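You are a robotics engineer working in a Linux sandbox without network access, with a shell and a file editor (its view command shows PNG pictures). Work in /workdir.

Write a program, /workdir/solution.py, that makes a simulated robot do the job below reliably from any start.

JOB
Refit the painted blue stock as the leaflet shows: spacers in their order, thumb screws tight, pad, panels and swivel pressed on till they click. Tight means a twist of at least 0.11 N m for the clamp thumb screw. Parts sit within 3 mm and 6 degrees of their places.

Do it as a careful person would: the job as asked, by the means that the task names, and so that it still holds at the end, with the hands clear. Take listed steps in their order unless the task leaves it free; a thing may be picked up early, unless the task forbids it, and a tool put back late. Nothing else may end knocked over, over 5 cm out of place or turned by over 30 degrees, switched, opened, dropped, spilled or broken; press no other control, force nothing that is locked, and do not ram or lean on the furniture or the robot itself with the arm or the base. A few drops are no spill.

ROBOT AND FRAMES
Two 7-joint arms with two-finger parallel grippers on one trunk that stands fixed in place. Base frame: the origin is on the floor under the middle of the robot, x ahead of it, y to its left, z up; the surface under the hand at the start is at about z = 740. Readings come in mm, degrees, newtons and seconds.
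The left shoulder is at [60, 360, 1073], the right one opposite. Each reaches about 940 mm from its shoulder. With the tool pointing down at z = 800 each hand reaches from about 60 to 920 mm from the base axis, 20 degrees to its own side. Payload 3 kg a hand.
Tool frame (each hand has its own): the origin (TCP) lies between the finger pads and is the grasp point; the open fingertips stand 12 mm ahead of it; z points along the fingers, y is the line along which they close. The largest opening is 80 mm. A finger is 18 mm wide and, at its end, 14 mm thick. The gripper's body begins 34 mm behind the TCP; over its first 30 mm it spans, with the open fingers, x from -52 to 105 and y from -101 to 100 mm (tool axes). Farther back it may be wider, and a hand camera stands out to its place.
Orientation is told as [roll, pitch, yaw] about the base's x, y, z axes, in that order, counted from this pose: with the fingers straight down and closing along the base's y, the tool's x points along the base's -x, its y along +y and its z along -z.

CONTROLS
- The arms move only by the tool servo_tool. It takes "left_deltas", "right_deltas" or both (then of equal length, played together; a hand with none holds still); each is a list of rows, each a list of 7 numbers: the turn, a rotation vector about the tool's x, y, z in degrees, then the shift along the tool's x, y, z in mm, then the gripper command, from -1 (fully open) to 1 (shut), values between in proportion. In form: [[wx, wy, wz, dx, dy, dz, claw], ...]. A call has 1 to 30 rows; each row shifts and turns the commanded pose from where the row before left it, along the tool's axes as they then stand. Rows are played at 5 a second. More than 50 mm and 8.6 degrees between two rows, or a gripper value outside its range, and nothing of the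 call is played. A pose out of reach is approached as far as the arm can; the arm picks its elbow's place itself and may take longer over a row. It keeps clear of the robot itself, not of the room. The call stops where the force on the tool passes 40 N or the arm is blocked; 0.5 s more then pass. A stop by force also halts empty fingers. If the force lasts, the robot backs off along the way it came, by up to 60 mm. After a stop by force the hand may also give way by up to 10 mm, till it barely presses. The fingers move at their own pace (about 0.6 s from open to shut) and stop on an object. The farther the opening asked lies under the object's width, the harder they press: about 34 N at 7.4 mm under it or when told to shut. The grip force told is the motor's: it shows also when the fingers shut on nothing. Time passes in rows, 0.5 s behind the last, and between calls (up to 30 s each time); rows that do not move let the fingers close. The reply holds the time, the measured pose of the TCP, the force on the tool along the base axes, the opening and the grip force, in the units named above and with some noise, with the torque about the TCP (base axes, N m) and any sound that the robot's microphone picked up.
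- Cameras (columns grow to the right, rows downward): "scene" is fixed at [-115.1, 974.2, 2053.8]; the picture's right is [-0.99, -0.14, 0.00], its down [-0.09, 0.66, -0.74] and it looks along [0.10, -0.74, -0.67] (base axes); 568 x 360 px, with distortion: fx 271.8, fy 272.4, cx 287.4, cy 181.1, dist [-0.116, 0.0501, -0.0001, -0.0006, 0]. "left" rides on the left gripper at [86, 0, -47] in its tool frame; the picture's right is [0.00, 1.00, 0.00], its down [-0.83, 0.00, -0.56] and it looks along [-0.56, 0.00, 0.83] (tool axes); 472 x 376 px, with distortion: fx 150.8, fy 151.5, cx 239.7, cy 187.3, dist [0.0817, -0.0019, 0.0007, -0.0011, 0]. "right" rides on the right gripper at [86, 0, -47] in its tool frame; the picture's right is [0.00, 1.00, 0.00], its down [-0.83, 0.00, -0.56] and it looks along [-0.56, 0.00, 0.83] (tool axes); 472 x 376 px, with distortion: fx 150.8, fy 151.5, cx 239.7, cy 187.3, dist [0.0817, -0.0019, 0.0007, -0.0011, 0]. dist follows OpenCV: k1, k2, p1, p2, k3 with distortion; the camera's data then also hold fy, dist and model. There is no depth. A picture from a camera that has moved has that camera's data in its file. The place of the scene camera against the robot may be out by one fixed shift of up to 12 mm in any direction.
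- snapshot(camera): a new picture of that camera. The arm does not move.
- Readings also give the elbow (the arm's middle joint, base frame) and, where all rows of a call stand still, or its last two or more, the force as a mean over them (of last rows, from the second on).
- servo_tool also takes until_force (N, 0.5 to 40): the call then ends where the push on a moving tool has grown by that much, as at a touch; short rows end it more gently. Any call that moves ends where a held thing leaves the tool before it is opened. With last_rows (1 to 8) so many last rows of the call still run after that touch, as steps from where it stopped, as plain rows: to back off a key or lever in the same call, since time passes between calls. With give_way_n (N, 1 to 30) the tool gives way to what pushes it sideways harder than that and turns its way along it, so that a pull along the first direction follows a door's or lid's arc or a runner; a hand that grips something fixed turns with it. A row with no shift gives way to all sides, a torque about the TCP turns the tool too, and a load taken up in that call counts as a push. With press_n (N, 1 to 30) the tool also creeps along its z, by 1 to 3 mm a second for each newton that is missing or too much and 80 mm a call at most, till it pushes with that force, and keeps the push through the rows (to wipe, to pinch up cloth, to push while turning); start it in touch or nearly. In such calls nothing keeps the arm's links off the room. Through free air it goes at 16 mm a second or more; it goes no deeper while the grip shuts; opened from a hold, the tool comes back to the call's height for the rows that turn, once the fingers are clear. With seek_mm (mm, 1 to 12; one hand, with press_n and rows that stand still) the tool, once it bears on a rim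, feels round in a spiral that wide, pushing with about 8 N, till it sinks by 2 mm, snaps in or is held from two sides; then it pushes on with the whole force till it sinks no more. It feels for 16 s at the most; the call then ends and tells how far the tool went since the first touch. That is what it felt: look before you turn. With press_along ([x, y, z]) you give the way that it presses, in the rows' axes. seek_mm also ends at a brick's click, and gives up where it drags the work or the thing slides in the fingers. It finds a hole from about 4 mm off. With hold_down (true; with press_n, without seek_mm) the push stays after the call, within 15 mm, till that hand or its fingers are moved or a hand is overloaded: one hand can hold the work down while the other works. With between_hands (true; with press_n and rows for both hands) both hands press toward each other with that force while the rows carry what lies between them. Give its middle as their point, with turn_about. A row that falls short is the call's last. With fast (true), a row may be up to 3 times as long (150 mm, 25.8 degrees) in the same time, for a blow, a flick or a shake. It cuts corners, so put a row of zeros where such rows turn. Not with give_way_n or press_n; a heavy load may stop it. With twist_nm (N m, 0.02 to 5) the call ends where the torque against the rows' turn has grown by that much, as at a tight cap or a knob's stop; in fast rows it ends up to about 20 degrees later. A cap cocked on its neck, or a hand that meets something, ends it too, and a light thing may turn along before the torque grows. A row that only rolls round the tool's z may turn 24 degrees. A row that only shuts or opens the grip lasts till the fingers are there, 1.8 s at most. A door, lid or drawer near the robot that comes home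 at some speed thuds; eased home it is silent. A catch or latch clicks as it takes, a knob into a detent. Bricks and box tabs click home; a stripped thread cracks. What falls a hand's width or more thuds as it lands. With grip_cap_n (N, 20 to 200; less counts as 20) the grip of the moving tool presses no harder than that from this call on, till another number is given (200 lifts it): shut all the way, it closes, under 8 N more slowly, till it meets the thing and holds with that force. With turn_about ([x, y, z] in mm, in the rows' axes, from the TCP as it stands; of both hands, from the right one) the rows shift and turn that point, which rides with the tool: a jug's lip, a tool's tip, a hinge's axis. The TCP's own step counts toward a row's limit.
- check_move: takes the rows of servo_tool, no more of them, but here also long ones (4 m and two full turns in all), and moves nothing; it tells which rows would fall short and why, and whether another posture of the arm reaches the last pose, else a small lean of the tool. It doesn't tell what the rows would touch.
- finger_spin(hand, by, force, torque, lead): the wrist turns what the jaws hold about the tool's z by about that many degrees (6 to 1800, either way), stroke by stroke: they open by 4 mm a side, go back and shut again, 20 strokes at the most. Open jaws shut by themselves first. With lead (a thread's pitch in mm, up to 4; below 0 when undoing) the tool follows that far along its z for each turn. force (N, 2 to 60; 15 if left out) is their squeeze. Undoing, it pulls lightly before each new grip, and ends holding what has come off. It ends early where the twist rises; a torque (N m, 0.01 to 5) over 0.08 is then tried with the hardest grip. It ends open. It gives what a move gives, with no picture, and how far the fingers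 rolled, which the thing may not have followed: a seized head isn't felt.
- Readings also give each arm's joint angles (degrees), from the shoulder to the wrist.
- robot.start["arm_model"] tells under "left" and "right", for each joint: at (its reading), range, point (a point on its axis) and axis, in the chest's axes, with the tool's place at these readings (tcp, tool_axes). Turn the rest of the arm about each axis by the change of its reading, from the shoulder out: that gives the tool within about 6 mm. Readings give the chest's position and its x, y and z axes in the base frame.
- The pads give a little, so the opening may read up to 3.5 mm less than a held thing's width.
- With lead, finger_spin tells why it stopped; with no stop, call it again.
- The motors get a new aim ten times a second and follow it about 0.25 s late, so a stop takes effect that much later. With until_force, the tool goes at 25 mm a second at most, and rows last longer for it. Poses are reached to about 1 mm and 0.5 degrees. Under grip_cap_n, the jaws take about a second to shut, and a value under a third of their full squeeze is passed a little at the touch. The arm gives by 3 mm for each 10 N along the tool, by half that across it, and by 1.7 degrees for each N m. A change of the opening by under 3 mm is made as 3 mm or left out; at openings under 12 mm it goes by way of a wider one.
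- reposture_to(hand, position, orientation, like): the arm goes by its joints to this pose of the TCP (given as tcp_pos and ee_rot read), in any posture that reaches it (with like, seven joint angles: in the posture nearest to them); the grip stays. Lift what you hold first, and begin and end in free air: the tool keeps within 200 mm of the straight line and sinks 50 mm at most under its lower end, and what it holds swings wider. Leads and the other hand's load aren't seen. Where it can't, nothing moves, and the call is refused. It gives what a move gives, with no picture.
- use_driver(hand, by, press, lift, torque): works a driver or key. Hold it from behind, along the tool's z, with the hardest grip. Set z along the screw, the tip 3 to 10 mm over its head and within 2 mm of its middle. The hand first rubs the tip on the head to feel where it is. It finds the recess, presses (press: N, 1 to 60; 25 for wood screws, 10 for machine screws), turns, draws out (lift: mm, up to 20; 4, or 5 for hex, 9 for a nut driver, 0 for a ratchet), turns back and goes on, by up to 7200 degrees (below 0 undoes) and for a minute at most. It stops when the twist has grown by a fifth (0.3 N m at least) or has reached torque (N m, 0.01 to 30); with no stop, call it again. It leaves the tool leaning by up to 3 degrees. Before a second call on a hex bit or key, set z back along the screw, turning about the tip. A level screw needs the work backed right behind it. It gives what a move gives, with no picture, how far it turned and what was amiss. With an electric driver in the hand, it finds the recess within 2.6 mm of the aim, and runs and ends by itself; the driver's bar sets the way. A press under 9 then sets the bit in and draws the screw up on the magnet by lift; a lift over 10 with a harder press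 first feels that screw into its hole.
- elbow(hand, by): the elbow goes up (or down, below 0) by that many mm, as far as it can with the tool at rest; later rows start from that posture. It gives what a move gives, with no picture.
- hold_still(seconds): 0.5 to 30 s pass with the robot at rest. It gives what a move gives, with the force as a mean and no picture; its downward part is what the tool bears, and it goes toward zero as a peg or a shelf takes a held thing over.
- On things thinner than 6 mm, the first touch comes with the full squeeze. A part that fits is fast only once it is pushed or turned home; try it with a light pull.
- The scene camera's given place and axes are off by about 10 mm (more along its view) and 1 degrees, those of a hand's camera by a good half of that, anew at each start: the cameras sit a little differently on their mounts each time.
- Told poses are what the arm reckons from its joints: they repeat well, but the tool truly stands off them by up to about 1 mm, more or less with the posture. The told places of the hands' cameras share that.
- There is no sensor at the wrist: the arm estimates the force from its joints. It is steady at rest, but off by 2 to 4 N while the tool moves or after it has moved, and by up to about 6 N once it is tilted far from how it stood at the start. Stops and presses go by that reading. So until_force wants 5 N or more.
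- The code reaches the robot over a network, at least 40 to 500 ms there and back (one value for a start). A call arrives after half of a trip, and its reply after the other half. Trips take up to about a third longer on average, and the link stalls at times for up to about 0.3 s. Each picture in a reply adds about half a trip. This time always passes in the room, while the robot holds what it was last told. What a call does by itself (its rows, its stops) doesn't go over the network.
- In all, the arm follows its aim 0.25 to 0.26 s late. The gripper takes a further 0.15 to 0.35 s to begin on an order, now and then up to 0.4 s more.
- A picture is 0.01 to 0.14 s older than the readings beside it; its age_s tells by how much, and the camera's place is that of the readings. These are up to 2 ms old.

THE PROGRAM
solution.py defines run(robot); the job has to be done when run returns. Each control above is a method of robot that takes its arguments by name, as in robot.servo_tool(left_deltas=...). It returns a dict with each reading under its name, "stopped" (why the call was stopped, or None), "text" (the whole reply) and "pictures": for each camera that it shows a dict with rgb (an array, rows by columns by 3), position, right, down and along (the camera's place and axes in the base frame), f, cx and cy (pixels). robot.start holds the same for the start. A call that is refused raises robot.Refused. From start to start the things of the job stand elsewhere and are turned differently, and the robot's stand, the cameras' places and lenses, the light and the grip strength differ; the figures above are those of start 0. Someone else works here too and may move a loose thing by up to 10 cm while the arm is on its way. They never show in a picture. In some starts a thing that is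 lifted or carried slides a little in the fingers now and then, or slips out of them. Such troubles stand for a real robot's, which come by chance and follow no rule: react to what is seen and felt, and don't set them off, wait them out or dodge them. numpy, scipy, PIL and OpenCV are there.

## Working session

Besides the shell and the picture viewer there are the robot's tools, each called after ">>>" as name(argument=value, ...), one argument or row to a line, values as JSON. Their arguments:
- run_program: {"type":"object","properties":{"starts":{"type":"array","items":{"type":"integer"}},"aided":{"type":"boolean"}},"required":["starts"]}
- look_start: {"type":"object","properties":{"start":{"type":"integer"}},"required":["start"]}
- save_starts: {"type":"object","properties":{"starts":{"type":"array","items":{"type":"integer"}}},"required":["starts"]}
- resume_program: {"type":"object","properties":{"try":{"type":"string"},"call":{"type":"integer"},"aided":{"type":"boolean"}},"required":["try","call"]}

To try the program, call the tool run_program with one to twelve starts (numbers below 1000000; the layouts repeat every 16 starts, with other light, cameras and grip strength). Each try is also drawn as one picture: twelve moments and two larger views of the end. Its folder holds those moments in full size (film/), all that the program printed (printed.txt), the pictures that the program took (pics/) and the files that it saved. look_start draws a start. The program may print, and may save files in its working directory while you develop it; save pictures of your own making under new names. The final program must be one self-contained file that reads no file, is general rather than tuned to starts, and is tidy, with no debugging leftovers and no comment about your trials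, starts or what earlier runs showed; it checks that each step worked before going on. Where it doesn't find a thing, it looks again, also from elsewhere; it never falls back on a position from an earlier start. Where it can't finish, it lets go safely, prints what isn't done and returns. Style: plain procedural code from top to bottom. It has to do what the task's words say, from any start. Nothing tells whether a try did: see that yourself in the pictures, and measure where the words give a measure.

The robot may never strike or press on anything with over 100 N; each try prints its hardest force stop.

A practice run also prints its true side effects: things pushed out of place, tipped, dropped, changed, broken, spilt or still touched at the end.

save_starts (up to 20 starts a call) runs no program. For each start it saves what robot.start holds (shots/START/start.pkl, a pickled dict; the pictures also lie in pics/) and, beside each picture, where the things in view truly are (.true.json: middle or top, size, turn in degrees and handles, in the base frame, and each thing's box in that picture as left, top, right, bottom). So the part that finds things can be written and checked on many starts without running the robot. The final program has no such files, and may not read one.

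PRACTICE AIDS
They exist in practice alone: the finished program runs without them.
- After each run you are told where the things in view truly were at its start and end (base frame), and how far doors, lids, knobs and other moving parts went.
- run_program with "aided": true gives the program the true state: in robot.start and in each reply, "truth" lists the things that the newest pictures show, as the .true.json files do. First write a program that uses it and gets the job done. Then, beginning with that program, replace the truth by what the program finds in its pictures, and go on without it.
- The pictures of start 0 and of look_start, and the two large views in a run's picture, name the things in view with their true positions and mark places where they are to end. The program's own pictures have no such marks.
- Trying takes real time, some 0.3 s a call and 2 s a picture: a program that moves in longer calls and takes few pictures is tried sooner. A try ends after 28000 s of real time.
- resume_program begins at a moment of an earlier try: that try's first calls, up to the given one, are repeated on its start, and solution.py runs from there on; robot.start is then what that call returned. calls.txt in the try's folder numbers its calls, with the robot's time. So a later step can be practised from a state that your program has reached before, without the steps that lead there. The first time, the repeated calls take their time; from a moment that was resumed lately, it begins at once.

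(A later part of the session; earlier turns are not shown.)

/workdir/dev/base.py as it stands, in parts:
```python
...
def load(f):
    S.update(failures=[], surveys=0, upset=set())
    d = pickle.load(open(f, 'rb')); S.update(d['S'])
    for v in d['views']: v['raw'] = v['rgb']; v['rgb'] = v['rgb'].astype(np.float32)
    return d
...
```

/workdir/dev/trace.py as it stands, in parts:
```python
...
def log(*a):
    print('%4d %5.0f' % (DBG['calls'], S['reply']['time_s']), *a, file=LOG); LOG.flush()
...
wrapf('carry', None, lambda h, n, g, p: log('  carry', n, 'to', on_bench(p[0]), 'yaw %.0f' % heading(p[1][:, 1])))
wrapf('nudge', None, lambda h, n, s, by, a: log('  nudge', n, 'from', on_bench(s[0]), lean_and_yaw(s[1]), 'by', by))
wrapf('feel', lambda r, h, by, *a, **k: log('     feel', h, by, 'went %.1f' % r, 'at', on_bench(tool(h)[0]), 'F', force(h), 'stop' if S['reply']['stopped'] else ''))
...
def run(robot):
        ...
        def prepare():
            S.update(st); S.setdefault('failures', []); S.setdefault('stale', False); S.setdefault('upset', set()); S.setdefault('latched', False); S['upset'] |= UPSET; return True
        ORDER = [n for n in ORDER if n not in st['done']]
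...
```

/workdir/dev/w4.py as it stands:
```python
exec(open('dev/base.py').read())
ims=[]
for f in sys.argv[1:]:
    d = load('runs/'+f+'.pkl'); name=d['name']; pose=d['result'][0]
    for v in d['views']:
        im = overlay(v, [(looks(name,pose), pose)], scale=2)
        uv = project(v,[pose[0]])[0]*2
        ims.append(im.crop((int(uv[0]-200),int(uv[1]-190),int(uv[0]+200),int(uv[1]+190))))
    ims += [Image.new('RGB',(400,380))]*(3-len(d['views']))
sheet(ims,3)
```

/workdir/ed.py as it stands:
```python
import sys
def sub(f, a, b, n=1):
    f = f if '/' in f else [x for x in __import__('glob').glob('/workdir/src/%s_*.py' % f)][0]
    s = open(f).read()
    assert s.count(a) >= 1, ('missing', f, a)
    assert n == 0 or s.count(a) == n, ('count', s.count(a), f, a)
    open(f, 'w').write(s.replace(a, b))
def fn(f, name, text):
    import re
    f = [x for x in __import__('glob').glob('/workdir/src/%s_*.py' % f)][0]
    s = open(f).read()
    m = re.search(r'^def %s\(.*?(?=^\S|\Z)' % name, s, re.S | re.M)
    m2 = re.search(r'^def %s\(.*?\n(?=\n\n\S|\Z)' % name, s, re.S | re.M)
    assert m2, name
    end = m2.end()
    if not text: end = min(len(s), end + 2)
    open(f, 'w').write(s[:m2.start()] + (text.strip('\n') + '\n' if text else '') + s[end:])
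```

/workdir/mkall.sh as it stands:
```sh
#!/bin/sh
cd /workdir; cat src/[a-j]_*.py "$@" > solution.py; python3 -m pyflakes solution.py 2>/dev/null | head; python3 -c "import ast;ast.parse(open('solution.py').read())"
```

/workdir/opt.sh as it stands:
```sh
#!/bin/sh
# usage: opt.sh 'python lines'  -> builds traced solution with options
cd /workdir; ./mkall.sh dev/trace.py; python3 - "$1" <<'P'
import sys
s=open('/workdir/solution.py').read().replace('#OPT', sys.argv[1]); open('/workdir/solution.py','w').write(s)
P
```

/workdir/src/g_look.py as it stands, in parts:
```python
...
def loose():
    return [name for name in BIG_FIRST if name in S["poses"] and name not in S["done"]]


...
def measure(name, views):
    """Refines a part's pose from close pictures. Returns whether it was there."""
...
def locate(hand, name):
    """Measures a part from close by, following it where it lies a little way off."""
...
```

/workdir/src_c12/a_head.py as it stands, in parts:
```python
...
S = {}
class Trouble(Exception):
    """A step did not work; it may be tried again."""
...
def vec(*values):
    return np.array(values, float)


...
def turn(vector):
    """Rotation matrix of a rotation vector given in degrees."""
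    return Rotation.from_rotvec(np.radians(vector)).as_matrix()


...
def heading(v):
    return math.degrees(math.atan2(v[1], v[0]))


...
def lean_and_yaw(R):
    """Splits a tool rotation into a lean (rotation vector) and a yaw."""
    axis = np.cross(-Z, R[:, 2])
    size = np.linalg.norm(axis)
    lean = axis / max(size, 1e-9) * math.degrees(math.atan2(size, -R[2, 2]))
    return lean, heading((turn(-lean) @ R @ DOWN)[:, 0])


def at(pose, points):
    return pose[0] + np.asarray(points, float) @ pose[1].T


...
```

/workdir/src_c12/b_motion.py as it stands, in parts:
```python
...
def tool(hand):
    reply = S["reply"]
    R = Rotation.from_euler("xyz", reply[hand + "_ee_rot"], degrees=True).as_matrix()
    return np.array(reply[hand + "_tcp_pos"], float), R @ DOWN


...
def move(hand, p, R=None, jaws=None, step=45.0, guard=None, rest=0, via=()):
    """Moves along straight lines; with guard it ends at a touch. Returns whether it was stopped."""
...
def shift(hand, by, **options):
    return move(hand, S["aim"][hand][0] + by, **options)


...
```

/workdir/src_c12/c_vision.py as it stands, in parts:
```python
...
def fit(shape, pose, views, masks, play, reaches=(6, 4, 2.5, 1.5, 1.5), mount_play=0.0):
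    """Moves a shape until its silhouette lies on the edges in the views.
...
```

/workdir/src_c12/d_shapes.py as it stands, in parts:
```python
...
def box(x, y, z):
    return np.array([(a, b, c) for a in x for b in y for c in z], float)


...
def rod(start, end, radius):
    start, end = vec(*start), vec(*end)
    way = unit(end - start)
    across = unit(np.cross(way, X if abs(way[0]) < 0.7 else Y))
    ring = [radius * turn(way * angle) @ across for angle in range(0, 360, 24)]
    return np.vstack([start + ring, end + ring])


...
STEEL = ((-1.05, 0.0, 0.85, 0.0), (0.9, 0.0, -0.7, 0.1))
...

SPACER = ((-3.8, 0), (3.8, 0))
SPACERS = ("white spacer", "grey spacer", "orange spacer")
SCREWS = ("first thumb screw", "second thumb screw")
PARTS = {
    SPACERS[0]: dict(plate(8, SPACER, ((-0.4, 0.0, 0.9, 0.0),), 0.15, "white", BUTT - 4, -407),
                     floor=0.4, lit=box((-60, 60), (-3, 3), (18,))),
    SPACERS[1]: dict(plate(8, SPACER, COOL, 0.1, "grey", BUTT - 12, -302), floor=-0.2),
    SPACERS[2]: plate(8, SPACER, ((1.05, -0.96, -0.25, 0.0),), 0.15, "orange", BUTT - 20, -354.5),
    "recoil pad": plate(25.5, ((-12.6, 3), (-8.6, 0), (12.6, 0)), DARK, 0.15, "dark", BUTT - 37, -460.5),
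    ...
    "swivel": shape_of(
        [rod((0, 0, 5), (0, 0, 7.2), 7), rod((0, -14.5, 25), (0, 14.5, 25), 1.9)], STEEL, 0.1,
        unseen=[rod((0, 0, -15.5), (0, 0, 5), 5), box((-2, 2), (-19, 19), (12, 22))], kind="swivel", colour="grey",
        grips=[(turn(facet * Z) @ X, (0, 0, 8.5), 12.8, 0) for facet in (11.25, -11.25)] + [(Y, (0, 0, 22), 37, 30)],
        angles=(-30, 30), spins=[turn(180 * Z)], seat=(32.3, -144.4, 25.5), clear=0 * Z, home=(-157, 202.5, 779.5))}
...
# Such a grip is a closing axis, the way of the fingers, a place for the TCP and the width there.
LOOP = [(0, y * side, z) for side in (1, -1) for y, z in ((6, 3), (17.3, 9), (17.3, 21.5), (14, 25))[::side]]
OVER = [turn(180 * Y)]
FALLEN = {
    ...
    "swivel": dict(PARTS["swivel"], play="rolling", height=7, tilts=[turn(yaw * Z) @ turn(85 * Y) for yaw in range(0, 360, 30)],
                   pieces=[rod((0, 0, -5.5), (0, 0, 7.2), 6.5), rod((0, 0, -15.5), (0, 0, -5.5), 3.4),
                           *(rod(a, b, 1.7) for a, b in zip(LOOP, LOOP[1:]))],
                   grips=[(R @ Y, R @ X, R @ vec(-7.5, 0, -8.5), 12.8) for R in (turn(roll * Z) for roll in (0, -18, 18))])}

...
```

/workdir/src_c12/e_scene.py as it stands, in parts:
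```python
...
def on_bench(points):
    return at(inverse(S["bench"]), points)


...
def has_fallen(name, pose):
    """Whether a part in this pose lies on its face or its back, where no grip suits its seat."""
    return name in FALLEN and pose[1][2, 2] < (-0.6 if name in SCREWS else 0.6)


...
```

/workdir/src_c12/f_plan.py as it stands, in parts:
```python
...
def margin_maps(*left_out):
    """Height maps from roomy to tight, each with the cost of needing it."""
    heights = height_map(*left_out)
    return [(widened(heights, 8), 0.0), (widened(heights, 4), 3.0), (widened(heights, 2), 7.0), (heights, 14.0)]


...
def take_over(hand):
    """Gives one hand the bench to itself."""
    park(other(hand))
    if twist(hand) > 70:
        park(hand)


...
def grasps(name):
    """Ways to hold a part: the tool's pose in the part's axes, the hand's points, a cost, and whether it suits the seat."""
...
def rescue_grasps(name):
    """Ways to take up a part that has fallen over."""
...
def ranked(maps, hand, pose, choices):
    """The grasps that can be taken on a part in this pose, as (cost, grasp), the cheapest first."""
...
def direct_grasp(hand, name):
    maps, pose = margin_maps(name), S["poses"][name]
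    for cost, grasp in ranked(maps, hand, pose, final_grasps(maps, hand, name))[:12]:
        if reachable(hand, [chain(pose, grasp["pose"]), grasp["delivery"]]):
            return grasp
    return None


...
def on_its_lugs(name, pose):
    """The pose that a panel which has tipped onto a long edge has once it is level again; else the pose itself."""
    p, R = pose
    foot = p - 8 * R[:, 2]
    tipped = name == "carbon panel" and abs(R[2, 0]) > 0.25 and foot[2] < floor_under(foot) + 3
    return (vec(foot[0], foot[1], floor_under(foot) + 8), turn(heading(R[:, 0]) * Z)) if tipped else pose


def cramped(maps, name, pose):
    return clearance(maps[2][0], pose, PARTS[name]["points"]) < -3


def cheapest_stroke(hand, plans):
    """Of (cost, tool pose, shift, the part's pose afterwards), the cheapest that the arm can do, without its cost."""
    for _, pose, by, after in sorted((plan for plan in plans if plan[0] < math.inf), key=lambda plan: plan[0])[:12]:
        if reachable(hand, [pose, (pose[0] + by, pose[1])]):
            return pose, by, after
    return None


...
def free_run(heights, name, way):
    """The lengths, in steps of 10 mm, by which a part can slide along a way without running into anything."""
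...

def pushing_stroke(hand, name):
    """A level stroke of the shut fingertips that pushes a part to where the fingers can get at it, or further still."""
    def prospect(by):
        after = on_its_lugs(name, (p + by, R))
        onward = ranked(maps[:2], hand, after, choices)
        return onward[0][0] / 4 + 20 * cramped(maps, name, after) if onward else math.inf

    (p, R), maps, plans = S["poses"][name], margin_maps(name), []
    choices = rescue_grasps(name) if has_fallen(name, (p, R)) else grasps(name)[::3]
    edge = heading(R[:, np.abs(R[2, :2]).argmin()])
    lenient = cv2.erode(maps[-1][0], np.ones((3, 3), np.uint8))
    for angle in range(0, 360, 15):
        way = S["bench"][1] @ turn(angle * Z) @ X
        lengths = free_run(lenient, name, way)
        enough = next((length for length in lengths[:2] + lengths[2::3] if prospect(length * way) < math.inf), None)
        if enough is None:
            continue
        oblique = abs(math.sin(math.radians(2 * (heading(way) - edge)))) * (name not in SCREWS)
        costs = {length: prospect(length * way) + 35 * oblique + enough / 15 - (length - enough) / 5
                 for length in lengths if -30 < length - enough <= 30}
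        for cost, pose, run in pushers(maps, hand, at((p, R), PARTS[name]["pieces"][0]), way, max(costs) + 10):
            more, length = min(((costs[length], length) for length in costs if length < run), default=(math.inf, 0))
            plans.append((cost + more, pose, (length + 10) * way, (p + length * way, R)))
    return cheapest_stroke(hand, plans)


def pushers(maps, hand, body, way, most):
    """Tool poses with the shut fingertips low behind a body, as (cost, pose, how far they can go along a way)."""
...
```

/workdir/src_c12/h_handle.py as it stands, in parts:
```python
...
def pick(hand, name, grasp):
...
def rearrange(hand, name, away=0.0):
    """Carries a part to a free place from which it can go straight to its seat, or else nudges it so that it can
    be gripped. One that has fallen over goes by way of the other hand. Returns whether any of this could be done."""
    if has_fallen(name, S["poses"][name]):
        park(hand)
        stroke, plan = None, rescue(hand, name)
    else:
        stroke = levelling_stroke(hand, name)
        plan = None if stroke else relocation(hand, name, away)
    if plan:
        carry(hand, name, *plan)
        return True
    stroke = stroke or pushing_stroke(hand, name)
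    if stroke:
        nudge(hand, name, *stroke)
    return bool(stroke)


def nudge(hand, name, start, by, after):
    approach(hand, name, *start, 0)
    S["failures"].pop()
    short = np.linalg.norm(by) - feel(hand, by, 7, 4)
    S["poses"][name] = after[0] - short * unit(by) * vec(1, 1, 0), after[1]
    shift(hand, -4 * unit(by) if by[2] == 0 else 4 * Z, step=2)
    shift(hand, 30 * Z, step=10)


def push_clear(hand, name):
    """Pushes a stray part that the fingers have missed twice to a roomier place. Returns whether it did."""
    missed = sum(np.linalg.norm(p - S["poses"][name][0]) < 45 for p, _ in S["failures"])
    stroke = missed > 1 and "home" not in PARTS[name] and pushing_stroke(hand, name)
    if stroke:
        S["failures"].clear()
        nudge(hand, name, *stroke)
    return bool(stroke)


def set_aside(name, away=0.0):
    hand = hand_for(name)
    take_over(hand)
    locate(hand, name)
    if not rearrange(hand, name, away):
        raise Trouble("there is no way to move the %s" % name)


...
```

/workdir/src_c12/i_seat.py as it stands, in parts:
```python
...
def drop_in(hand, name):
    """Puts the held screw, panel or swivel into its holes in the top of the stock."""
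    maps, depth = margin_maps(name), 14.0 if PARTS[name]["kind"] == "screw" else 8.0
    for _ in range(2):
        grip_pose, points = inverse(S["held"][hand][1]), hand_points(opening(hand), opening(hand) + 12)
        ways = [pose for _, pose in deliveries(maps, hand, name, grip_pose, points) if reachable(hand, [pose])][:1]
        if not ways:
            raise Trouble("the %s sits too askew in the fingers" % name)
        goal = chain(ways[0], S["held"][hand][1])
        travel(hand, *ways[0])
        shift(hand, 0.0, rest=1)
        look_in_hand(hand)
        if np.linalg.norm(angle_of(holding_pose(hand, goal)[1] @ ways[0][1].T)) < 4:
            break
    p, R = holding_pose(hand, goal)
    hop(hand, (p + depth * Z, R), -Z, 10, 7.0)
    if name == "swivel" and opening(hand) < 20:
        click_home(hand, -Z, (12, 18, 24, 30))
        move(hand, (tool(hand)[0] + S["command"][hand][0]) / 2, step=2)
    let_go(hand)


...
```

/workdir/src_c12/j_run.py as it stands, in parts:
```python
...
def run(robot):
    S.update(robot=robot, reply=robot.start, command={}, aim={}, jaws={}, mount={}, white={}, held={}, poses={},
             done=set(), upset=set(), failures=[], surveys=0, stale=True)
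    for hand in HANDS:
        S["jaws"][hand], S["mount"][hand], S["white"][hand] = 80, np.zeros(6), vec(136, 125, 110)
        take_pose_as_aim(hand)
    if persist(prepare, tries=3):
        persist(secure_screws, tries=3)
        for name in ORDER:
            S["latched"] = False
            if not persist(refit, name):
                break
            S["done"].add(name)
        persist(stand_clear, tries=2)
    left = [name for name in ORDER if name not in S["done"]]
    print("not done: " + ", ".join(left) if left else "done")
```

```bash
cd /workdir && python3 - <<'P'
from ed import *
sub('d','''        [rod((0, 0, 5), (0, 0, 7.2), 7), rod((0, -14.5, 25), (0, 14.5, 25), 1.9)], STEEL, 0.1,
        unseen=[rod((0, 0, -15.5), (0, 0, 5), 5), box((-2, 2), (-19, 19), (12, 22))], kind="swivel", colour="grey",
''','''        [rod((0, 0, 5), (0, 0, 7.2), 7), LOOP_TOP, *LOOP_SIDES], STEEL, 0.1, unseen=[rod((0, 0, -15.5), (0, 0, 5), 5)],
        lit=LOOP_TOP, kind="swivel", colour="grey",
''')
sub('d','''LOOP = [(0, y * side, z) for side in (1, -1) for y, z in ((6, 3), (17.3, 9), (17.3, 21.5), (14, 25))[::side]]
''','')
sub('d','''SPACER = ((-3.8, 0), (3.8, 0))
''','''LOOP_CORNERS = np.array([(0, 6, 3), (0, 17.3, 9), (0, 17.3, 21.5), (0, 14, 25)])
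LOOP_SIDES = [rod(a, b, 1.7) * vec(1, side, 1) for a, b in zip(LOOP_CORNERS, LOOP_CORNERS[1:]) for side in (1, -1)]
LOOP_TOP = rod((0, -14.5, 25), (0, 14.5, 25), 1.9)
SWIVEL_BODY = rod((0, 0, -5.5), (0, 0, 7.2), 6.5)
SPACER = ((-3.8, 0), (3.8, 0))
''')
sub('d','''                   pieces=[rod((0, 0, -5.5), (0, 0, 7.2), 6.5), rod((0, 0, -15.5), (0, 0, -5.5), 3.4),
                           *(rod(a, b, 1.7) for a, b in zip(LOOP, LOOP[1:]))],
''','''                   pieces=[SWIVEL_BODY, rod((0, 0, -15.5), (0, 0, -5.5), 3.4), LOOP_TOP, *LOOP_SIDES], lit=SWIVEL_BODY,
''')
P
grep -n "second thumb" runs/078_start66/log.txt | grep -v "score -\?0.[012]" | head -8 | cut -c1-200; awk '/PART second thumb/{f=1} /PART rubber/{f=0} f' runs/078_start66/log.txt | grep -v "score -\?0.[012]\|SHORT" | cut -c1-200 | tail -42; python3 dev/w4.py 078_start66/fit120
```

```text
17:  89   109    far second thumb screw score 0.44 at [104.9 125.2 766.4] yaw 164.3 tilt 89.8 | err [280.4  83.8   1.3] true yaw -54.0 tilt 90 pics [15]
18:  89   109    far second thumb screw score 0.43 at [104.8 125.4 766.7] yaw -119.1 tilt 88.9 | err [280.4  83.8   1.4] true yaw -54.0 tilt 90 pics [15]
25: 102   132 TROUBLE <run_path>.Trouble: the second thumb screw is not where it was ['secure_screws', 'locate']
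30: 135   171    far second thumb screw score 0.32 at [ 55.6 134.5 765.7] yaw -54.3 tilt 89.2 | err [ 0.7 -1.8 -0.5] true yaw 148.0 tilt 90 pics [25]
144: 716  1151 PART second thumb screw real 657
146: 743  1175    fit second thumb screw score 0.52 at [ 55.2 136.  766.6] yaw -163.3 tilt 88.3 | err [ 0.2 -1.7  1.3] true yaw 153.0 tilt 90 pics [112]
154: 788  1271    fit second thumb screw score 0.52 at [ 55.1 136.2 766.6] yaw -169.5 tilt 89.0 | err [ 0.1 -1.5  1.4] true yaw 153.0 tilt 90 pics [120]
155: 788  1271 TROUBLE <run_path>.Trouble: the second thumb screw cannot be gripped for its seat ['f', 'refit', 'bring', 'fetch']
1215  1903    stock [ -0.3   0.9 785.6] yaw -0.2 err [-0.2 -1.7  0.6] yaw 0.0
1230  1917    fit second thumb screw score 0.52 at [ 55.3 136.1 766.4] yaw 80.3 tilt 88.8 | err [ 0.3 -1.6  1.2] true yaw 153.0 tilt 90 pics [216]
1230  1917 TROUBLE <run_path>.Trouble: the second thumb screw cannot be gripped for its seat ['f', 'refit', 'bring', 'fetch']
1232  1947 PART second thumb screw real 1221
1232  1947   survey
1262  1980    leaflet [206.  48.   0.] 1.4 score 0.59
1262  1980   recover second thumb screw
1275  1996    fit second thumb screw score 0.55 at [ 55.2 136.1 766.4] yaw 58.2 tilt 88.8 | err [ 0.1 -1.5  1.1] true yaw 153.0 tilt 90 pics [226]
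1288  2011    stock [ -0.6   1.1 785.4] yaw -0.1 err [-0.5 -1.6  0.4] yaw 0.0
1303  2027    fit second thumb screw score 0.52 at [ 55.2 136.1 766.4] yaw 79.1 tilt 88.9 | err [ 0.2 -1.6  1.2] true yaw 153.0 tilt 90 pics [232]
1303  2027 TROUBLE <run_path>.Trouble: the second thumb screw cannot be gripped for its seat ['f', 'refit', 'bring', 'fetch']
1305  2056 PART second thumb screw real 1289
1305  2056   survey
1335  2091    leaflet [206.  48.   0.] 1.4 score 0.60
1335  2091   recover second thumb screw
1351  2110    fit second thumb screw score 0.52 at [ 55.  135.9 766.7] yaw -73.0 tilt 89.0 | err [ 0.1 -1.7  1.5] true yaw 153.0 tilt 90 pics [242]
1364  2125    stock [ -0.6   0.7 785.8] yaw -0.0 err [-0.5 -2.   0.8] yaw 0.0
1377  2137    fit second thumb screw score 0.51 at [ 55.1 136.1 766.7] yaw 138.3 tilt 89.3 | err [ 0.1 -1.5  1.5] true yaw 153.0 tilt 90 pics [248]
1378  2137   nudge second thumb screw from [ 25.  162.1 772.3] (array([-12.,  11.,   0.]), -120.09714704152644) by [ 86.5 -50.1   0. ]
1384  2177      feel left [ 86.5 -50.1   0. ] went 100.3 at [112.2 112.5 771. ] F [ 0.8  1.  -0.2] 
1400  2192    fit second thumb screw score 0.50 at [171.2 108.6 754.4] yaw -41.0 tilt 89.6 | err [ 0.3 -2.   0.3] true yaw -156.0 tilt 90 pics [252]
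1413  2203    fit second thumb screw score 0.48 at [171.1 108.5 754.9] yaw 21.6 tilt 89.9 | err [ 0.2 -2.1  0.8] true yaw -156.0 tilt 90 pics [255]
1414  2203   carry second thumb screw to [-120.  -230.   766.5] yaw 180
1414  2203   pick left second thumb screw cost 19.5 lean [-0.1 -0.1] yaw 24 at [19.5  0.   0. ] cant 0
1423  2244     shut on 11.0 miss [-0.2 -0.6 -0.4] F [ 1.5 -0.2  0.1] J [25.4, 61.5, -24.2, 71.7, 27.5, 52.0, 20.0]
1424  2246    picked w 11.0
1428  2253    inhand second thumb screw shift [-0.1 -0.5 -0.5] turn [-0.   0.2 -0.3] w 11.0 at [-119.6 -230.7  827.7] yaw 90.1 tilt 66.6 | err [-0.8 -0.7  0.7] true yaw 173.0 tilt 70 pic 259
1431  2261      feel left [ -0.  -0. -21.] went 13.4 at [-119.8 -222.9  785.4] F [1.9 0.6 2.3] stop
1446  2278    fit second thumb screw score 0.53 at [-120.2 -230.3  767.4] yaw -140.2 tilt 66.9 | err [-0.4 -2.3  1.5] true yaw 172.0 tilt 67 pics [260]
1447  2278   pick left second thumb screw cost 4.5 lean [36.9 -0.5] yaw -91 at [1.  0.  1.7] cant 0
1451  2292     shut on 25.5 miss [ 0.  -0.3  0.1] F [ 1.4  0.8 -0.5] J [64.1, 58.5, -17.2, 75.4, -8.2, 76.8, -35.7]
1452  2293    picked w 25.5
1463  2303    inhand second thumb screw shift [ 0.  -0.2  0.9] turn [ 0.1 -1.2 -0.2] w 25.5 at [ -25.4 -112.8  846.8] yaw 179.9 tilt 1.1 | err [ 0.7 -0.5  1.3] true yaw -105.0 tilt 1 pic 264
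1465  2306      feel left [ -0.   -0.  -13.5] went 2.8 at [ -27.3 -113.2  839. ] F [ 0.6 -0.6  1.4] stop
1472  2315      feel left [ -0.   -0.  -13.5] went 11.0 at [ -27.7 -111.9  830.8] F [-1.4  1.3  3.7] 
1483  2330       fingers rolled: 720.0
1485  2384       fingers rolled: 720.0
1488  2437       fingers rolled: 710.0
1488  2437       STOP the twist at the wrist rose to the torque asked for
1501  2510    stock [ -0.7   0.3 785.6] yaw -1.1 err [-0.5 -2.4  0.6] yaw -1.0
1501  2510    fit second thumb screw score 0.60 at [ -28.7 -112.2  822.9] yaw 0.7 tilt 15.6 | err [ 2.7 -4.1  2.9] true yaw -103.0 tilt 0 pics [265]
1501  2510   home second thumb screw
```

View /workdir/v/a.png

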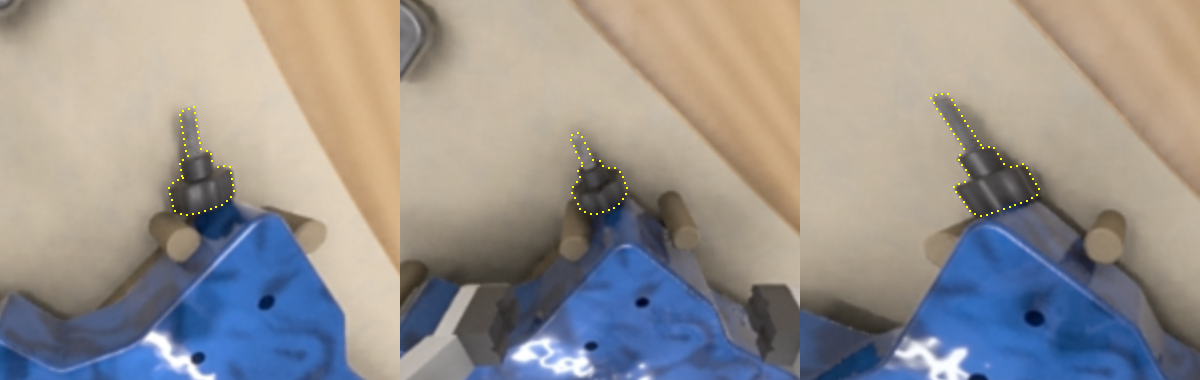

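```bash
cd /workdir && cat > dev/nook.py <<'P'
exec(open('dev/base.py').read())
reachable=lambda h,p: True
for n in (120,136,152,168,248):
    d=load('runs/078_start66/fit%03d.pkl'%n); name=d['name']; measure(name,d['views']); p,R=S['poses'][name]
    maps=margin_maps(name); lenient=cv2.erode(maps[-1][0], np.ones((3,3),np.uint8))
    print(n, on_bench(p), R[:,2])
    for angle in range(0,360,15):
        way=S['bench'][1]@turn(angle*Z)@X; L=free_run(lenient,name,way)
        if L:
            ps=pushers(maps,'left',at((p,R),PARTS[name]['pieces'][0]),way,40)
            print('  ',angle,L[-1],len(ps),min([x[0] for x in ps],default=None),end=';')
    print()
P
python3 dev/nook.py
```

```text
120 [ 55.13 136.2  766.63] [-0.45 -0.89  0.02]
   0 130 0 None;   15 130 0 None;   30 150 0 None;   45 250 0 None;   60 250 0 None;   75 70 0 None;   90 50 0 None;   105 50 0 None;   120 70 0 None;   135 130 6 22.250000000000004;   150 210 19 15.583333333333332;   330 150 18 18.0;   345 130 0 None;
136 [ 55.06 136.11 766.37] [-0.45 -0.89  0.02]
   0 130 0 None;   15 130 0 None;   30 150 0 None;   45 250 0 None;   60 250 0 None;   75 70 0 None;   90 50 0 None;   105 50 0 None;   120 70 0 None;   135 130 6 22.666666666666668;   150 210 17 18.157703665787487;   330 150 18 18.0;   345 130 0 None;
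152 [ 55.12 136.02 766.67] [-0.45 -0.89  0.02]
   0 130 0 None;   15 130 0 None;   30 150 0 None;   45 250 0 None;   60 250 0 None;   75 70 0 None;   90 50 0 None;   105 50 0 None;   120 70 0 None;   135 130 6 22.666666666666668;   150 210 19 18.157703665787487;   330 150 16 18.0;   345 130 0 None;
168 [ 55.09 136.01 766.16] [-0.46 -0.89  0.02]
   0 130 0 None;   15 130 0 None;   30 150 0 None;   45 250 0 None;   60 250 0 None;   75 70 0 None;   90 50 0 None;   105 50 0 None;   120 130 0 None;   135 130 6 22.666666666666668;   150 210 17 18.157703665787487;   330 150 16 18.0;   345 130 0 None;
248 [ 55.08 136.05 766.57] [-0.45 -0.89  0.01]
   0 130 0 None;   15 130 0 None;   30 150 0 None;   45 250 0 None;   60 250 0 None;   75 70 0 None;   90 50 0 None;   105 50 0 None;   120 70 0 None;   135 130 6 22.666666666666668;   150 210 23 17.583333333333336;   330 150 16 18.0;   345 130 0 None;
```

```bash
cd /workdir && cat > dev/nook.py <<'P'
exec(open('dev/base.py').read())
reachable=lambda h,p: True
for n in (120,136,248):
    d=load('runs/078_start66/fit%03d.pkl'%n); name=d['name']; measure(name,d['views']); p,R=S['poses'][name]
    maps=margin_maps(name); choices=grasps(name)[::3]
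    print(n, on_bench(p), R[:,2], pushing_stroke('left',name))
    for angle in (135,150,330):
        way=S['bench'][1]@turn(angle*Z)@X
        print('  ',angle,[(L,len(ranked(maps[:2],'left',(p+L*way,R),choices)),len(ranked(maps,'left',(p+L*way,R),grasps(name)))) for L in (0,10,20,30,60,90,120)], sorted(set(x[2] for x in pushers(maps,'left',at((p,R),PARTS[name]['pieces'][0]),way,150))))
P
python3 dev/nook.py
```

```text
120 [ 55.13 136.2  766.63] [-0.45 -0.89  0.02] None
   135 [(0, 0, 0), (10, 0, 0), (20, 0, 16), (30, 0, 38), (60, 21, 56), (90, 27, 86), (120, 34, 99)] [20]
   150 [(0, 0, 0), (10, 0, 0), (20, 0, 0), (30, 0, 0), (60, 3, 34), (90, 0, 28), (120, 6, 74)] [20, 30]
   330 [(0, 0, 0), (10, 0, 0), (20, 0, 0), (30, 0, 0), (60, 24, 166), (90, 11, 46), (120, 4, 18)] [20, 40]
136 [ 55.06 136.11 766.37] [-0.45 -0.89  0.02] None
   135 [(0, 0, 0), (10, 0, 0), (20, 0, 12), (30, 0, 36), (60, 18, 52), (90, 24, 76), (120, 32, 89)] [20]
   150 [(0, 0, 0), (10, 0, 0), (20, 0, 0), (30, 0, 0), (60, 3, 32), (90, 0, 25), (120, 6, 66)] [20, 30]
   330 [(0, 0, 0), (10, 0, 0), (20, 0, 0), (30, 0, 0), (60, 26, 152), (90, 11, 48), (120, 4, 18)] [20]
248 [ 55.08 136.05 766.57] [-0.45 -0.89  0.01] ((array([651.36, 303.33, 772.3 ]), array([[ 0.48,  0.86, -0.19],
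       [ 0.84, -0.51, -0.21],
       [-0.27, -0.06, -0.96]])), array([ 86.52, -50.15,   0.  ]), (array([759.28, 232.14, 766.57]), array([[ 0.01, -0.89, -0.45],
       [ 0.01,  0.45, -0.89],
       [ 1.  ,  0.  ,  0.01]])))
   135 [(0, 0, 0), (10, 0, 0), (20, 0, 25), (30, 0, 40), (60, 21, 56), (90, 26, 84), (120, 33, 97)] [20]
   150 [(0, 0, 0), (10, 0, 0), (20, 0, 0), (30, 0, 0), (60, 2, 38), (90, 0, 26), (120, 4, 72)] [20, 30, 40, 50]
   330 [(0, 0, 0), (10, 0, 0), (20, 0, 0), (30, 0, 0), (60, 24, 158), (90, 11, 52), (120, 4, 18)] [20, 120]
```

```bash
cd /workdir && for s in 61 63 64 65 67 69 70; do echo == $s; awk '/PART carbon/{f=1} /PART swivel/{f=0} f' runs/078_start$s/log.txt | grep "press \|heard\|STOP" | cut -c1-150; done; grep -h "STOP" runs/078_*/log.txt | grep -v twist | cut -c12-130 | sort | uniq -c
```

```text
== 61
 853  1312       STOP stopped in row 4 (left hand): the held thing left the tool; the commanded pose is now the measured one
 929  1398      press left 14 at [ 25.2 -46.5 826. ] F [-3.7  1.5 15. ]
 930  1399      press left 22 at [ 25.2 -46.5 825.9] F [-7.   2.3 22.6]
 931  1399       heard: snap
 931  1401      press left 26 at [ 24.7 -46.4 825.2] F [-8.1  2.7 25.2]
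== 63
 957  1535      press left 14 at [ 26.6 -46.9 826.4] F [-2.5  5.1 14.2]
 958  1537      press left 22 at [ 26.7 -46.9 826.3] F [-5.7  7.  22.3]
 959  1538      press left 26 at [ 26.8 -47.  825.9] F [-7.5  7.9 26.2]
 960  1538       heard: snap
 960  1539      press left 30 at [ 26.5 -46.6 825.2] F [-9.9  8.9 28.8]
== 64
 900  1565      press left 14 at [ 26.5 -46.8 826.2] F [-2.8  1.7 12.7]
 901  1566      press left 22 at [ 26.5 -47.  826.1] F [-6.5  2.2 21.3]
 902  1566       heard: snap
 902  1568      press left 26 at [ 26.1 -47.1 825.4] F [-9.7  3.1 25.8]
== 65
 967  1719      press left 14 at [ 24.2 -47.8 826.4] F [-5.1  3.6 14.7]
 968  1720      press left 22 at [ 24.3 -47.9 826.3] F [-8.2  5.1 22.7]
 969  1722      press left 26 at [ 24.4 -48.1 826.2] F [-9.5  5.5 25.4]
 970  1722       heard: snap
 970  1724      press left 30 at [ 24.1 -47.9 825.2] F [-11.    6.7  29.6]
== 67
1104  1784      press left 14 at [ 25.7 -46.9 826.2] F [-7.4  5.4 14.6]
1105  1786      press left 22 at [ 25.8 -46.9 826.1] F [-10.6   7.4  22.3]
1106  1787      press left 26 at [ 25.8 -47.  826. ] F [-12.    8.3  25.8]
1107  1787       heard: snap
1107  1787       STOP stopped in row 3 (left hand): the force on the tool passed its limit at 40 N (the readings are from after the stop); the command
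1107  1788      press left 30 at [ 26.9 -47.1 825.1] F [ 0.  -0.3  1.6]
== 69
 967  1748      press left 14 at [ 23.2 -47.2 827.1] F [-1.4  1.6 13.4]
 968  1749      press left 22 at [ 23.4 -47.3 827. ] F [-6.1  3.5 23. ]
 969  1751      press left 26 at [ 23.4 -47.3 826.9] F [-7.6  4.4 26.6]
 970  1751       heard: snap
 970  1752      press left 30 at [ 23.3 -47.  826. ] F [-8.2  4.6 28.9]
== 70
 931  1425      press left 14 at [ 23.6 -48.2 825.9] F [-4.4  2.4 14.7]
 932  1426      press left 22 at [ 23.6 -48.3 825.8] F [-7.6  3.2 22.2]
 933  1426       heard: snap
 933  1427      press left 26 at [ 23.5 -48.2 825.3] F [-9.4  4.3 25.5]
      1       STOP stopped in row 10 (left hand): the force on the tool passed its limit at 41 N (the readings are from after t
      1       STOP stopped in row 2 (left hand): the force on the tool passed its limit at 40 N (the readings are from after th
      6       STOP stopped in row 3 (left hand): the force on the tool passed its limit at 40 N (the readings are from after th
      1       STOP stopped in row 4 (left hand): the held thing left the tool; the commanded pose is now the measured one
      1       STOP stopped in row 6 (left hand): the held thing left the tool; the commanded pose is now the measured one
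```

```bash
cd /workdir && grep -B9 -A3 "TROUBLE" runs/078_start63/log.txt runs/078_start72/log.txt -h | grep -v "score -\?0.[01]" | cut -c1-220
```

```text
 644   968    fit first thumb screw score 0.53 at [-25.3 -34.  820.4] yaw -2.1 tilt 2.9 | err [-0.9  0.4 -0.1] true yaw 172.0 tilt 0 pics [92]
 644   968   home first thumb screw
 644   968 PART second thumb screw real 473
 656   978    stock [  0.5   1.7 784.7] yaw 0.2 err [-0.6  1.1 -0.3] yaw 0.0
 670   990    fit second thumb screw score 0.39 at [-117.8  268.5  766.5] yaw 124.6 tilt 88.2 | err [0.4 1.6 0.1] true yaw -15.0 tilt 90 pics [98]
 670   990    fit second thumb screw score 0.39 at [-117.8  268.5  766.7] yaw 160.8 tilt 88.0 | err [0.4 1.6 0.2] true yaw -15.0 tilt 90 pics [98]
 671   990   carry second thumb screw to [-80.  245.  766.5] yaw -45
 671   990   pick left second thumb screw cost 22.3 lean [-20.6   5.3] yaw -14 at [19.4  0.   4. ] cant 0
 675  1022     shut on 0.0 miss [1.4 1.1 4.4] F [-2.6  6.3 11.4] J [-27.6, 22.1, 21.9, 140.0, 24.2, 29.1, -43.5]
 676  1024 TROUBLE <run_path>.Trouble: the second thumb screw was not gripped well ['f', 'refit', 'bring', 'fetch', 'rearrange', 'f', 'carry', 'f', 'pick']
 677  1026       SHORT left [-1.1 -0.7 -4.8] at [508.4 365.4 860.2] [-21.0, -0.2, -14.6] J [-28.5, 10.3, 22.9, 141.6, 25.4, 39.0, -41.6] F [-1.4  2.4  0.7]
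 678  1027 PART second thumb screw real 574
 678  1027   survey
--
 739  1128   home first thumb screw
 739  1128 PART second thumb screw real 717
 751  1138    stock [  0.2   2.1 785.1] yaw 0.1 err [ 0.1 -0.6  0.1] yaw 0.0
 764  1151    fit second thumb screw score 0.35 at [-138.6   67.4  767.5] yaw 153.3 tilt 69.4 | err [-0.1 -0.7  1. ] true yaw -13.0 tilt 66 pics [107]
 764  1151    fit second thumb screw score 0.35 at [-138.6   67.4  767.4] yaw 153.3 tilt 69.4 | err [-0.1 -0.7  1. ] true yaw -13.0 tilt 66 pics [107]
 765  1151   pick left second thumb screw cost 11.1 lean [  1.2 -16.9] yaw -176 at [3.2 0.  2.4] cant 0
 774  1171     shut on 25.7 miss [-0.1  0.3  0.4] F [ 0.5  2.8 -1.3] J [-24.2, 19.6, 28.9, 153.3, -125.1, 13.2, -50.0]
 775  1173    picked w 25.7
 776  1173       unreachable : row 8 (row 8: joint 2, 7 at its end (1 is at the shoulder); short by 37.0 mm and 0.0 degrees; another postur
 776  1173 TROUBLE <run_path>.Trouble: the second thumb screw sits too askew in the fingers ['f', 'refit', 'bring', 'drop_in']
 779  1175    inhand second thumb screw shift [0.1 0.3 1. ] turn [-0.1 -0.5  0.3] w 25.7 at [-138.4   67.   824.8] yaw 3.8 tilt 68.9 | err [ 0.2 -0.2  0.3] true yaw -11.0 tilt 67 pic 111
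 781  1181      feel left [ -0.  -0. -21.] went 15.5 at [-139.7   67.2  771.7] F [ 1.4  2.  -1.2] stop
 785  1188 PART second thumb screw real 757
```

```bash
cd /workdir && for s in 63 64 65 68 70 71 72; do echo == $s; grep -B3 -A1 "passed its limit" runs/078_start$s/log.txt | cut -c1-130; done; grep -h "press right\|press left 25" runs/078_start6[1-5]/log.txt | grep -v "right 12" | cut -c1-100
```

```text
== 63
1031  1615       heard: snap
1031  1616      press left 12 at [  32.5 -145.1  817.8] F [-6.2  6.1 11.2]
1032  1618       SHORT left [0.  0.  2.8] at [658.8 -51.6 817.9] [0.0, -0.4, -79.6] J [21.7, 51.1, 16.5, 81.1, -16.3, 49.8, -36.7]
1033  1618       STOP stopped in row 3 (left hand): the force on the tool passed its limit at 40 N (the readings are from after th
1047  1632    stock [  2.4   2.  784.2] yaw -0.7 err [ 0.3  1.4 -0.8] yaw -1.0
== 64
1275  2111      press left 22 at [  33.6 -143.8  846.7] F [-5.4  4.5 20.5]
1276  2112      press left 26 at [  33.7 -143.8  846.7] F [-7.6  6.  25.4]
1277  2114      press left 30 at [  33.8 -143.8  846.6] F [-10.3   7.7  30.7]
1278  2114       STOP stopped in row 10 (left hand): the force on the tool passed its limit at 41 N (the readings are from after t
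1291  2131    stock [  1.8  -0.1 784.7] yaw -0.1 err [ 0.8 -0.2 -0.3] yaw 0.0
== 65
1037  1807       heard: snap
1037  1808      press left 12 at [  28.9 -145.8  817.9] F [-3.2  0.9 10.9]
1038  1809       SHORT left [ 0.  -0.1  2.7] at [605.8  48.1 817.9] [0.2, -2.1, -79.7] J [30.7, 34.2, -1.1, 110.5, 3.9, 33.9, -53.
1039  1809       STOP stopped in row 3 (left hand): the force on the tool passed its limit at 40 N (the readings are from after th
1053  1825    stock [  0.5   1.7 784.9] yaw -1.2 err [ 0.2  1.6 -0.1] yaw -1.0
== 68
 950  1410       heard: snap
 950  1411      press left 12 at [  27.1 -145.6  817.4] F [-2.4 -0.6  9.9]
 951  1412       SHORT left [0.  0.  2.7] at [603.3  48.8 817.4] [0.0, -0.6, -80.3] J [5.0, 37.7, 25.5, 109.2, -24.5, 38.1, -34.9]
 952  1412       STOP stopped in row 3 (left hand): the force on the tool passed its limit at 40 N (the readings are from after th
 966  1426    stock [ -0.9   0.9 784.7] yaw -1.5 err [ 0.2  1.3 -0.3] yaw -2.0
== 70
 997  1493       heard: snap
 997  1494      press left 12 at [  27.9 -145.9  818.2] F [-3.7  3.3 11.4]
 998  1496       SHORT left [0.  0.  2.7] at [654.6  47.1 818.2] [0.1, -0.9, -80.4] J [-4.2, 48.4, 36.6, 96.7, -36.5, 46.9, -31.7]
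 999  1496       STOP stopped in row 3 (left hand): the force on the tool passed its limit at 40 N (the readings are from after th
1013  1508    stock [  0.9   1.1 784.3] yaw -1.7 err [ 0.7  1.1 -0.7] yaw -2.0
== 71
1118  1681       heard: snap
1118  1683      press left 12 at [  32.  -143.2  817.9] F [-3.5  4.5 11.7]
1119  1684       SHORT left [ 0.  -0.1  2.7] at [707.9 -51.2 817.9] [-0.4, -1.3, -79.2] J [19.4, 60.3, 20.1, 65.0, -19.3, 57.2, -3
1120  1684       STOP stopped in row 3 (left hand): the force on the tool passed its limit at 40 N (the readings are from after th
1134  1696    stock [  2.    1.8 784.3] yaw -0.7 err [-0.4 -0.2 -0.7] yaw -1.0
== 72
 961  1584      press left 14 at [ 27.6  99.3 829. ] F [-4.4  0.7 14.6]
 962  1584       heard: snap
 962  1585      press left 22 at [ 27.1  99.5 828.2] F [-5.9  1.3 19.8]
 963  1585       STOP stopped in row 2 (left hand): the force on the tool passed its limit at 40 N (the readings are from after th
 976  1597    stock [  1.2   1.4 785.7] yaw -0.9 err [ 0.2 -0.4  0.7] yaw -1.0
 460   564      press left 25 at [ -9.1  20.3 816.1] F [-9.2  3.2 25.2]
 461   565      press right 16 at [  -0.1 -227.   794.2] F [  0.3 -16.1   0.3]
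 462   566      press right 24 at [   0.5 -225.6  793.4] F [  1.2 -21.2  -0.4]
 444   513      press left 25 at [ -4.2  18.6 816. ] F [-8.5  7.  24.7]
 445   514      press right 16 at [   5.2 -228.3  795.6] F [ -0.7 -13.    0.9]
 446   515      press right 24 at [   5.7 -227.   795.5] F [ -1.6 -23.3  -0.3]
 427   535      press left 25 at [ -6.3  16.7 816.2] F [-9.1  6.5 25.6]
 428   537      press right 16 at [   1.5 -228.9  795.5] F [ -0.8 -16.3   0.6]
 429   538      press right 24 at [   3.1 -227.8  795.7] F [  0.1 -22.    0.2]
 448   637      press left 25 at [ -7.3  17.1 816.3] F [-9.8  3.9 25.4]
 449   638      press right 16 at [   2.6 -228.4  794.5] F [ -0.8 -18.3  -0.9]
 450   640      press right 24 at [   3.4 -227.   794.4] F [ -1.5 -21.5   1.3]
 477   708      press left 25 at [ -6.1  16.7 816.3] F [-10.1   4.1  26.6]
 478   709      press right 16 at [   2.7 -229.   794. ] F [  0.2 -16.7  -1.5]
 479   711      press right 24 at [   4.  -228.   793.6] F [  1.2 -22.5  -1.5]
```

```bash
cd /workdir && python3 - <<'P'
from ed import *
sub('f','''def pushing_stroke(hand, name):
    """A level stroke of the shut fingertips that pushes a part to where the fingers can get at it, or further still."""''',
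'''def pushing_stroke(hand, name, roomy=True):
    """A level stroke of the shut fingertips that pushes a part to where the fingers can get at it, or further still."""''')
sub('f','ranked(maps[:2], hand, after, choices)','ranked(maps[:2] if roomy else maps, hand, after, choices)')
fn('h','fetch','''
def make_room(hand, name):
    """Moves a part's nearest loose neighbour away, or else pushes the part to where the fingers just fit.

    Returns whether either could be done.
    """
    distance, stray = min(((np.linalg.norm(S["poses"][stray][0] - S["poses"][name][0]), stray)
                           for stray in loose() if stray != name and "home" not in PARTS[stray]), default=(math.inf, None))
    if distance < 140 and stray not in S["stuck"]:
        S["stuck"].add(stray)
        set_aside(stray, 120.0)
        S["stuck"].remove(stray)
        take_over(hand)
        return True
    return nudge(hand, name, pushing_stroke(hand, name, roomy=False))


def fetch(hand, name):
    """Takes up a part in a grip that suits its seat; where there is none, it or its neighbour is moved first."""
    for _ in range(8):
        locate(hand, name)
        if push_clear(hand, name):
            continue
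        grasp = direct_grasp(hand, name)
        if grasp:
            return pick(hand, name, grasp)
        if not (rearrange(hand, name) or make_room(hand, name)):
            break
    raise Trouble("the %s cannot be gripped for its seat" % name)
''')
sub('h','''    stroke = stroke or pushing_stroke(hand, name)
    if stroke:
        nudge(hand, name, *stroke)
    return bool(stroke)


def nudge(hand, name, start, by, after):
    approach''','''    return nudge(hand, name, stroke or pushing_stroke(hand, name))


def nudge(hand, name, stroke):
    """Does a planned stroke, if there is one. Returns whether there was."""
    if not stroke:
        return False
    start, by, after = stroke
    approach''')
sub('h','''    shift(hand, 30 * Z, step=10)


def push_clear''','''    shift(hand, 30 * Z, step=10)
    return True


def push_clear''')
sub('h','''        S["failures"].clear()
        nudge(hand, name, *stroke)
    return bool(stroke)
''','''        S["failures"].clear()
    return nudge(hand, name, stroke)
''')
sub('j','''done=set(), upset=set(),''','''done=set(), upset=set(), stuck=set(),''')
sub('i','''move(hand, (tool(hand)[0] + S["command"][hand][0]) / 2, step=2)''','''move(hand, 0.8 * tool(hand)[0] + 0.2 * S["command"][hand][0], step=2)''')
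sub('dev/trace.py','''lambda h, n, s, by, a: log('  nudge', n, 'from', on_bench(s[0]), lean_and_yaw(s[1]), 'by', by))''','''lambda h, n, s: s and log('  nudge', n, 'from', on_bench(s[0][0]), lean_and_yaw(s[0][1]), 'by', s[1]))''')
sub('dev/trace.py','''S.setdefault('stale', False);''','''S.setdefault('stale', False); S.setdefault('stuck', set());''')
P
./opt.sh "RESUME=['078_start66/state0716']; MAXTRY=10"
```

```text
(no output)
```

>>> resume_program(
  try="078_start66",
  call=716,
  aided=true,
)

```text
start 66: the program ran to its end; ended at 2329 s after 728 calls; force stops 0; side effects: none; picture: runs/079_start66/film.png
truly, at the start (base frame, mm): white butt spacer middle [635.0, -264.0, 771.0], turned 0.0 degrees; grey butt spacer middle [635.0, -159.0, 771.0], turned 0.0 degrees; orange butt spacer middle [635.0, -212.0, 771.0], turned 0.0 degrees; blue cheek rest middle [466.0, -235.0, 771.0], turned 93.0 degrees; black recoil pad middle [635.0, -318.0, 771.0], turned 0.0 degrees; clamp thumb screw middle [739.0, 278.0, 765.0], turned -77.0 degrees; clamp thumb screw middle [459.0, 192.0, 765.0], turned -54.0 degrees; carbon side panel middle [680.0, 420.0, 764.0], turned -90.0 degrees; rubber grip panel middle [617.0, 392.0, 762.0], turned -178.0 degrees; push button swivel middle [469.0, 345.0, 784.0], turned 0.0 degrees; blue butt stock middle [626.0, 142.0, 785.0], turned -90.0 degrees; beige work board middle [580.0, 70.0, 764.0], turned -90.0 degrees; stock leaflet middle [928.0, 192.0, 873.0], turned -88.0 degrees; brass rod guide middle [715.0, 595.0, 767.0], turned -90.0 degrees; wooden rod handle middle [860.0, 545.0, 811.0], turned -90.0 degrees
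truly, at the end (base frame, mm): white butt spacer middle [627.0, -27.0, 784.0], turned 0.0 degrees; grey butt spacer middle [627.0, -35.0, 784.0], turned 0.0 degrees; orange butt spacer middle [627.0, -43.0, 784.0], turned 0.0 degrees; blue cheek rest middle [588.0, 70.0, 785.0], turned -90.0 degrees; black recoil pad middle [627.0, -61.0, 785.0], turned 0.0 degrees; clamp thumb screw middle [600.0, 109.0, 808.0], turned 48.0 degrees; carbon side panel middle [680.0, 421.0, 764.0], turned -90.0 degrees; rubber grip panel middle [486.0, 262.0, 762.0], turned 134.0 degrees; push button swivel middle [470.0, 345.0, 784.0], turned 0.0 degrees; blue butt stock middle [626.0, 144.0, 785.0], turned -90.0 degrees; beige work board middle [580.0, 71.0, 764.0], turned -90.0 degrees; stock leaflet middle [928.0, 192.0, 873.0], turned -88.0 degrees
trying again: the second thumb screw cannot be gripped for its seat
trying again: the second thumb screw cannot be gripped for its seat
trying again: the second thumb screw cannot be gripped for its seat
trying again: the second thumb screw cannot be gripped for its seat
trying again: the second thumb screw cannot be gripped for its seat
trying again: the second thumb screw cannot be gripped for its seat
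trying again: the second thumb screw cannot be gripped for its seat
trying again: the second thumb screw cannot be gripped for its seat
trying again: the second thumb screw cannot be gripped for its seat
trying again: the second thumb screw cannot be gripped for its seat
not done: second thumb screw, rubber panel, carbon panel, swivel
```

```bash
cd /workdir && python3 - <<'P'
from ed import *
fn('f','pushing_stroke','''
def pushing_stroke(hand, name, last_resort=False):
    """A level stroke of the shut fingertips that pushes a part to where the fingers can get at it, or further still.

    As a last resort, a place where they only just fit will do, or a part of the way there.
    """
    def prospect(by):
        after = on_its_lugs(name, (p + by, R))
        onward = ranked(maps if last_resort else maps[:2], hand, after, choices)
        return onward[0][0] / 4 + 20 * cramped(maps, name, after) if onward else math.inf

    (p, R), maps, plans = S["poses"][name], margin_maps(name), []
    choices = rescue_grasps(name) if has_fallen(name, (p, R)) else grasps(name)[::3]
    edge = heading(R[:, np.abs(R[2, :2]).argmin()])
    lenient = cv2.erode(maps[-1][0], np.ones((3, 3), np.uint8))
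    for angle in range(0, 360, 15):
        way = S["bench"][1] @ turn(angle * Z) @ X
        lengths = free_run(lenient, name, way)
        enough = next((length for length in lengths[:2] + lengths[2::3] if prospect(length * way) < math.inf), None)
        if enough is None:
            continue
        oblique = abs(math.sin(math.radians(2 * (heading(way) - edge)))) * (name not in SCREWS)
        costs = {length: min(prospect(length * way), 40 if last_resort else math.inf) + 35 * oblique + enough / 15
                 - (length - enough) / 5 for length in lengths if length <= enough + 30 and (last_resort or length > enough - 30)}
        for cost, pose, run in pushers(maps, hand, at((p, R), PARTS[name]["pieces"][0]), way, max(costs) + 10):
            more, length = min(((costs[length], length) for length in costs if length < run), default=(math.inf, 0))
            plans.append((cost + more, pose, (length + 10) * way, (p + length * way, R)))
    return cheapest_stroke(hand, plans)
''')
sub('h','roomy=False','last_resort=True')
sub('h','or else pushes the part to where the fingers just fit.','or else pushes the part as far as can be done.')
P
sed -i "s/pushing_stroke('left',name))/pushing_stroke('left',name,True))/; /for angle in/,\$d" dev/nook.py; python3 dev/nook.py; ./opt.sh "RESUME=['078_start66/state0716']; MAXTRY=3"
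```

```text
120 [ 55.13 136.2  766.63] [-0.45 -0.89  0.02] ((array([714.51, 252.28, 779.39]), array([[-0.85, -0.51, -0.12],
       [-0.51,  0.86,  0.  ],
       [ 0.1 ,  0.06, -0.99]])), array([-14.12,  14.17,   0.  ]), (array([674.41, 284.5 , 766.63]), array([[ 0.01, -0.89, -0.45],
       [ 0.02,  0.45, -0.89],
       [ 1.  ,  0.  ,  0.02]])))
136 [ 55.06 136.11 766.37] [-0.45 -0.89  0.02] ((array([714.64, 252.86, 775.54]), array([[-0.86, -0.51,  0.  ],
       [-0.5 ,  0.84, -0.21],
       [ 0.11, -0.18, -0.98]])), array([-14.12,  14.17,   0.  ]), (array([674.34, 284.41, 766.37]), array([[ 0.01, -0.89, -0.45],
       [ 0.02,  0.45, -0.89],
       [ 1.  ,  0.  ,  0.02]])))
248 [ 55.08 136.05 766.57] [-0.45 -0.89  0.01] ((array([651.36, 303.33, 772.3 ]), array([[ 0.48,  0.86, -0.19],
       [ 0.84, -0.51, -0.21],
       [-0.27, -0.06, -0.96]])), array([ 86.52, -50.15,   0.  ]), (array([759.28, 232.14, 766.57]), array([[ 0.01, -0.89, -0.45],
       [ 0.01,  0.45, -0.89],
       [ 1.  ,  0.  ,  0.01]])))
```

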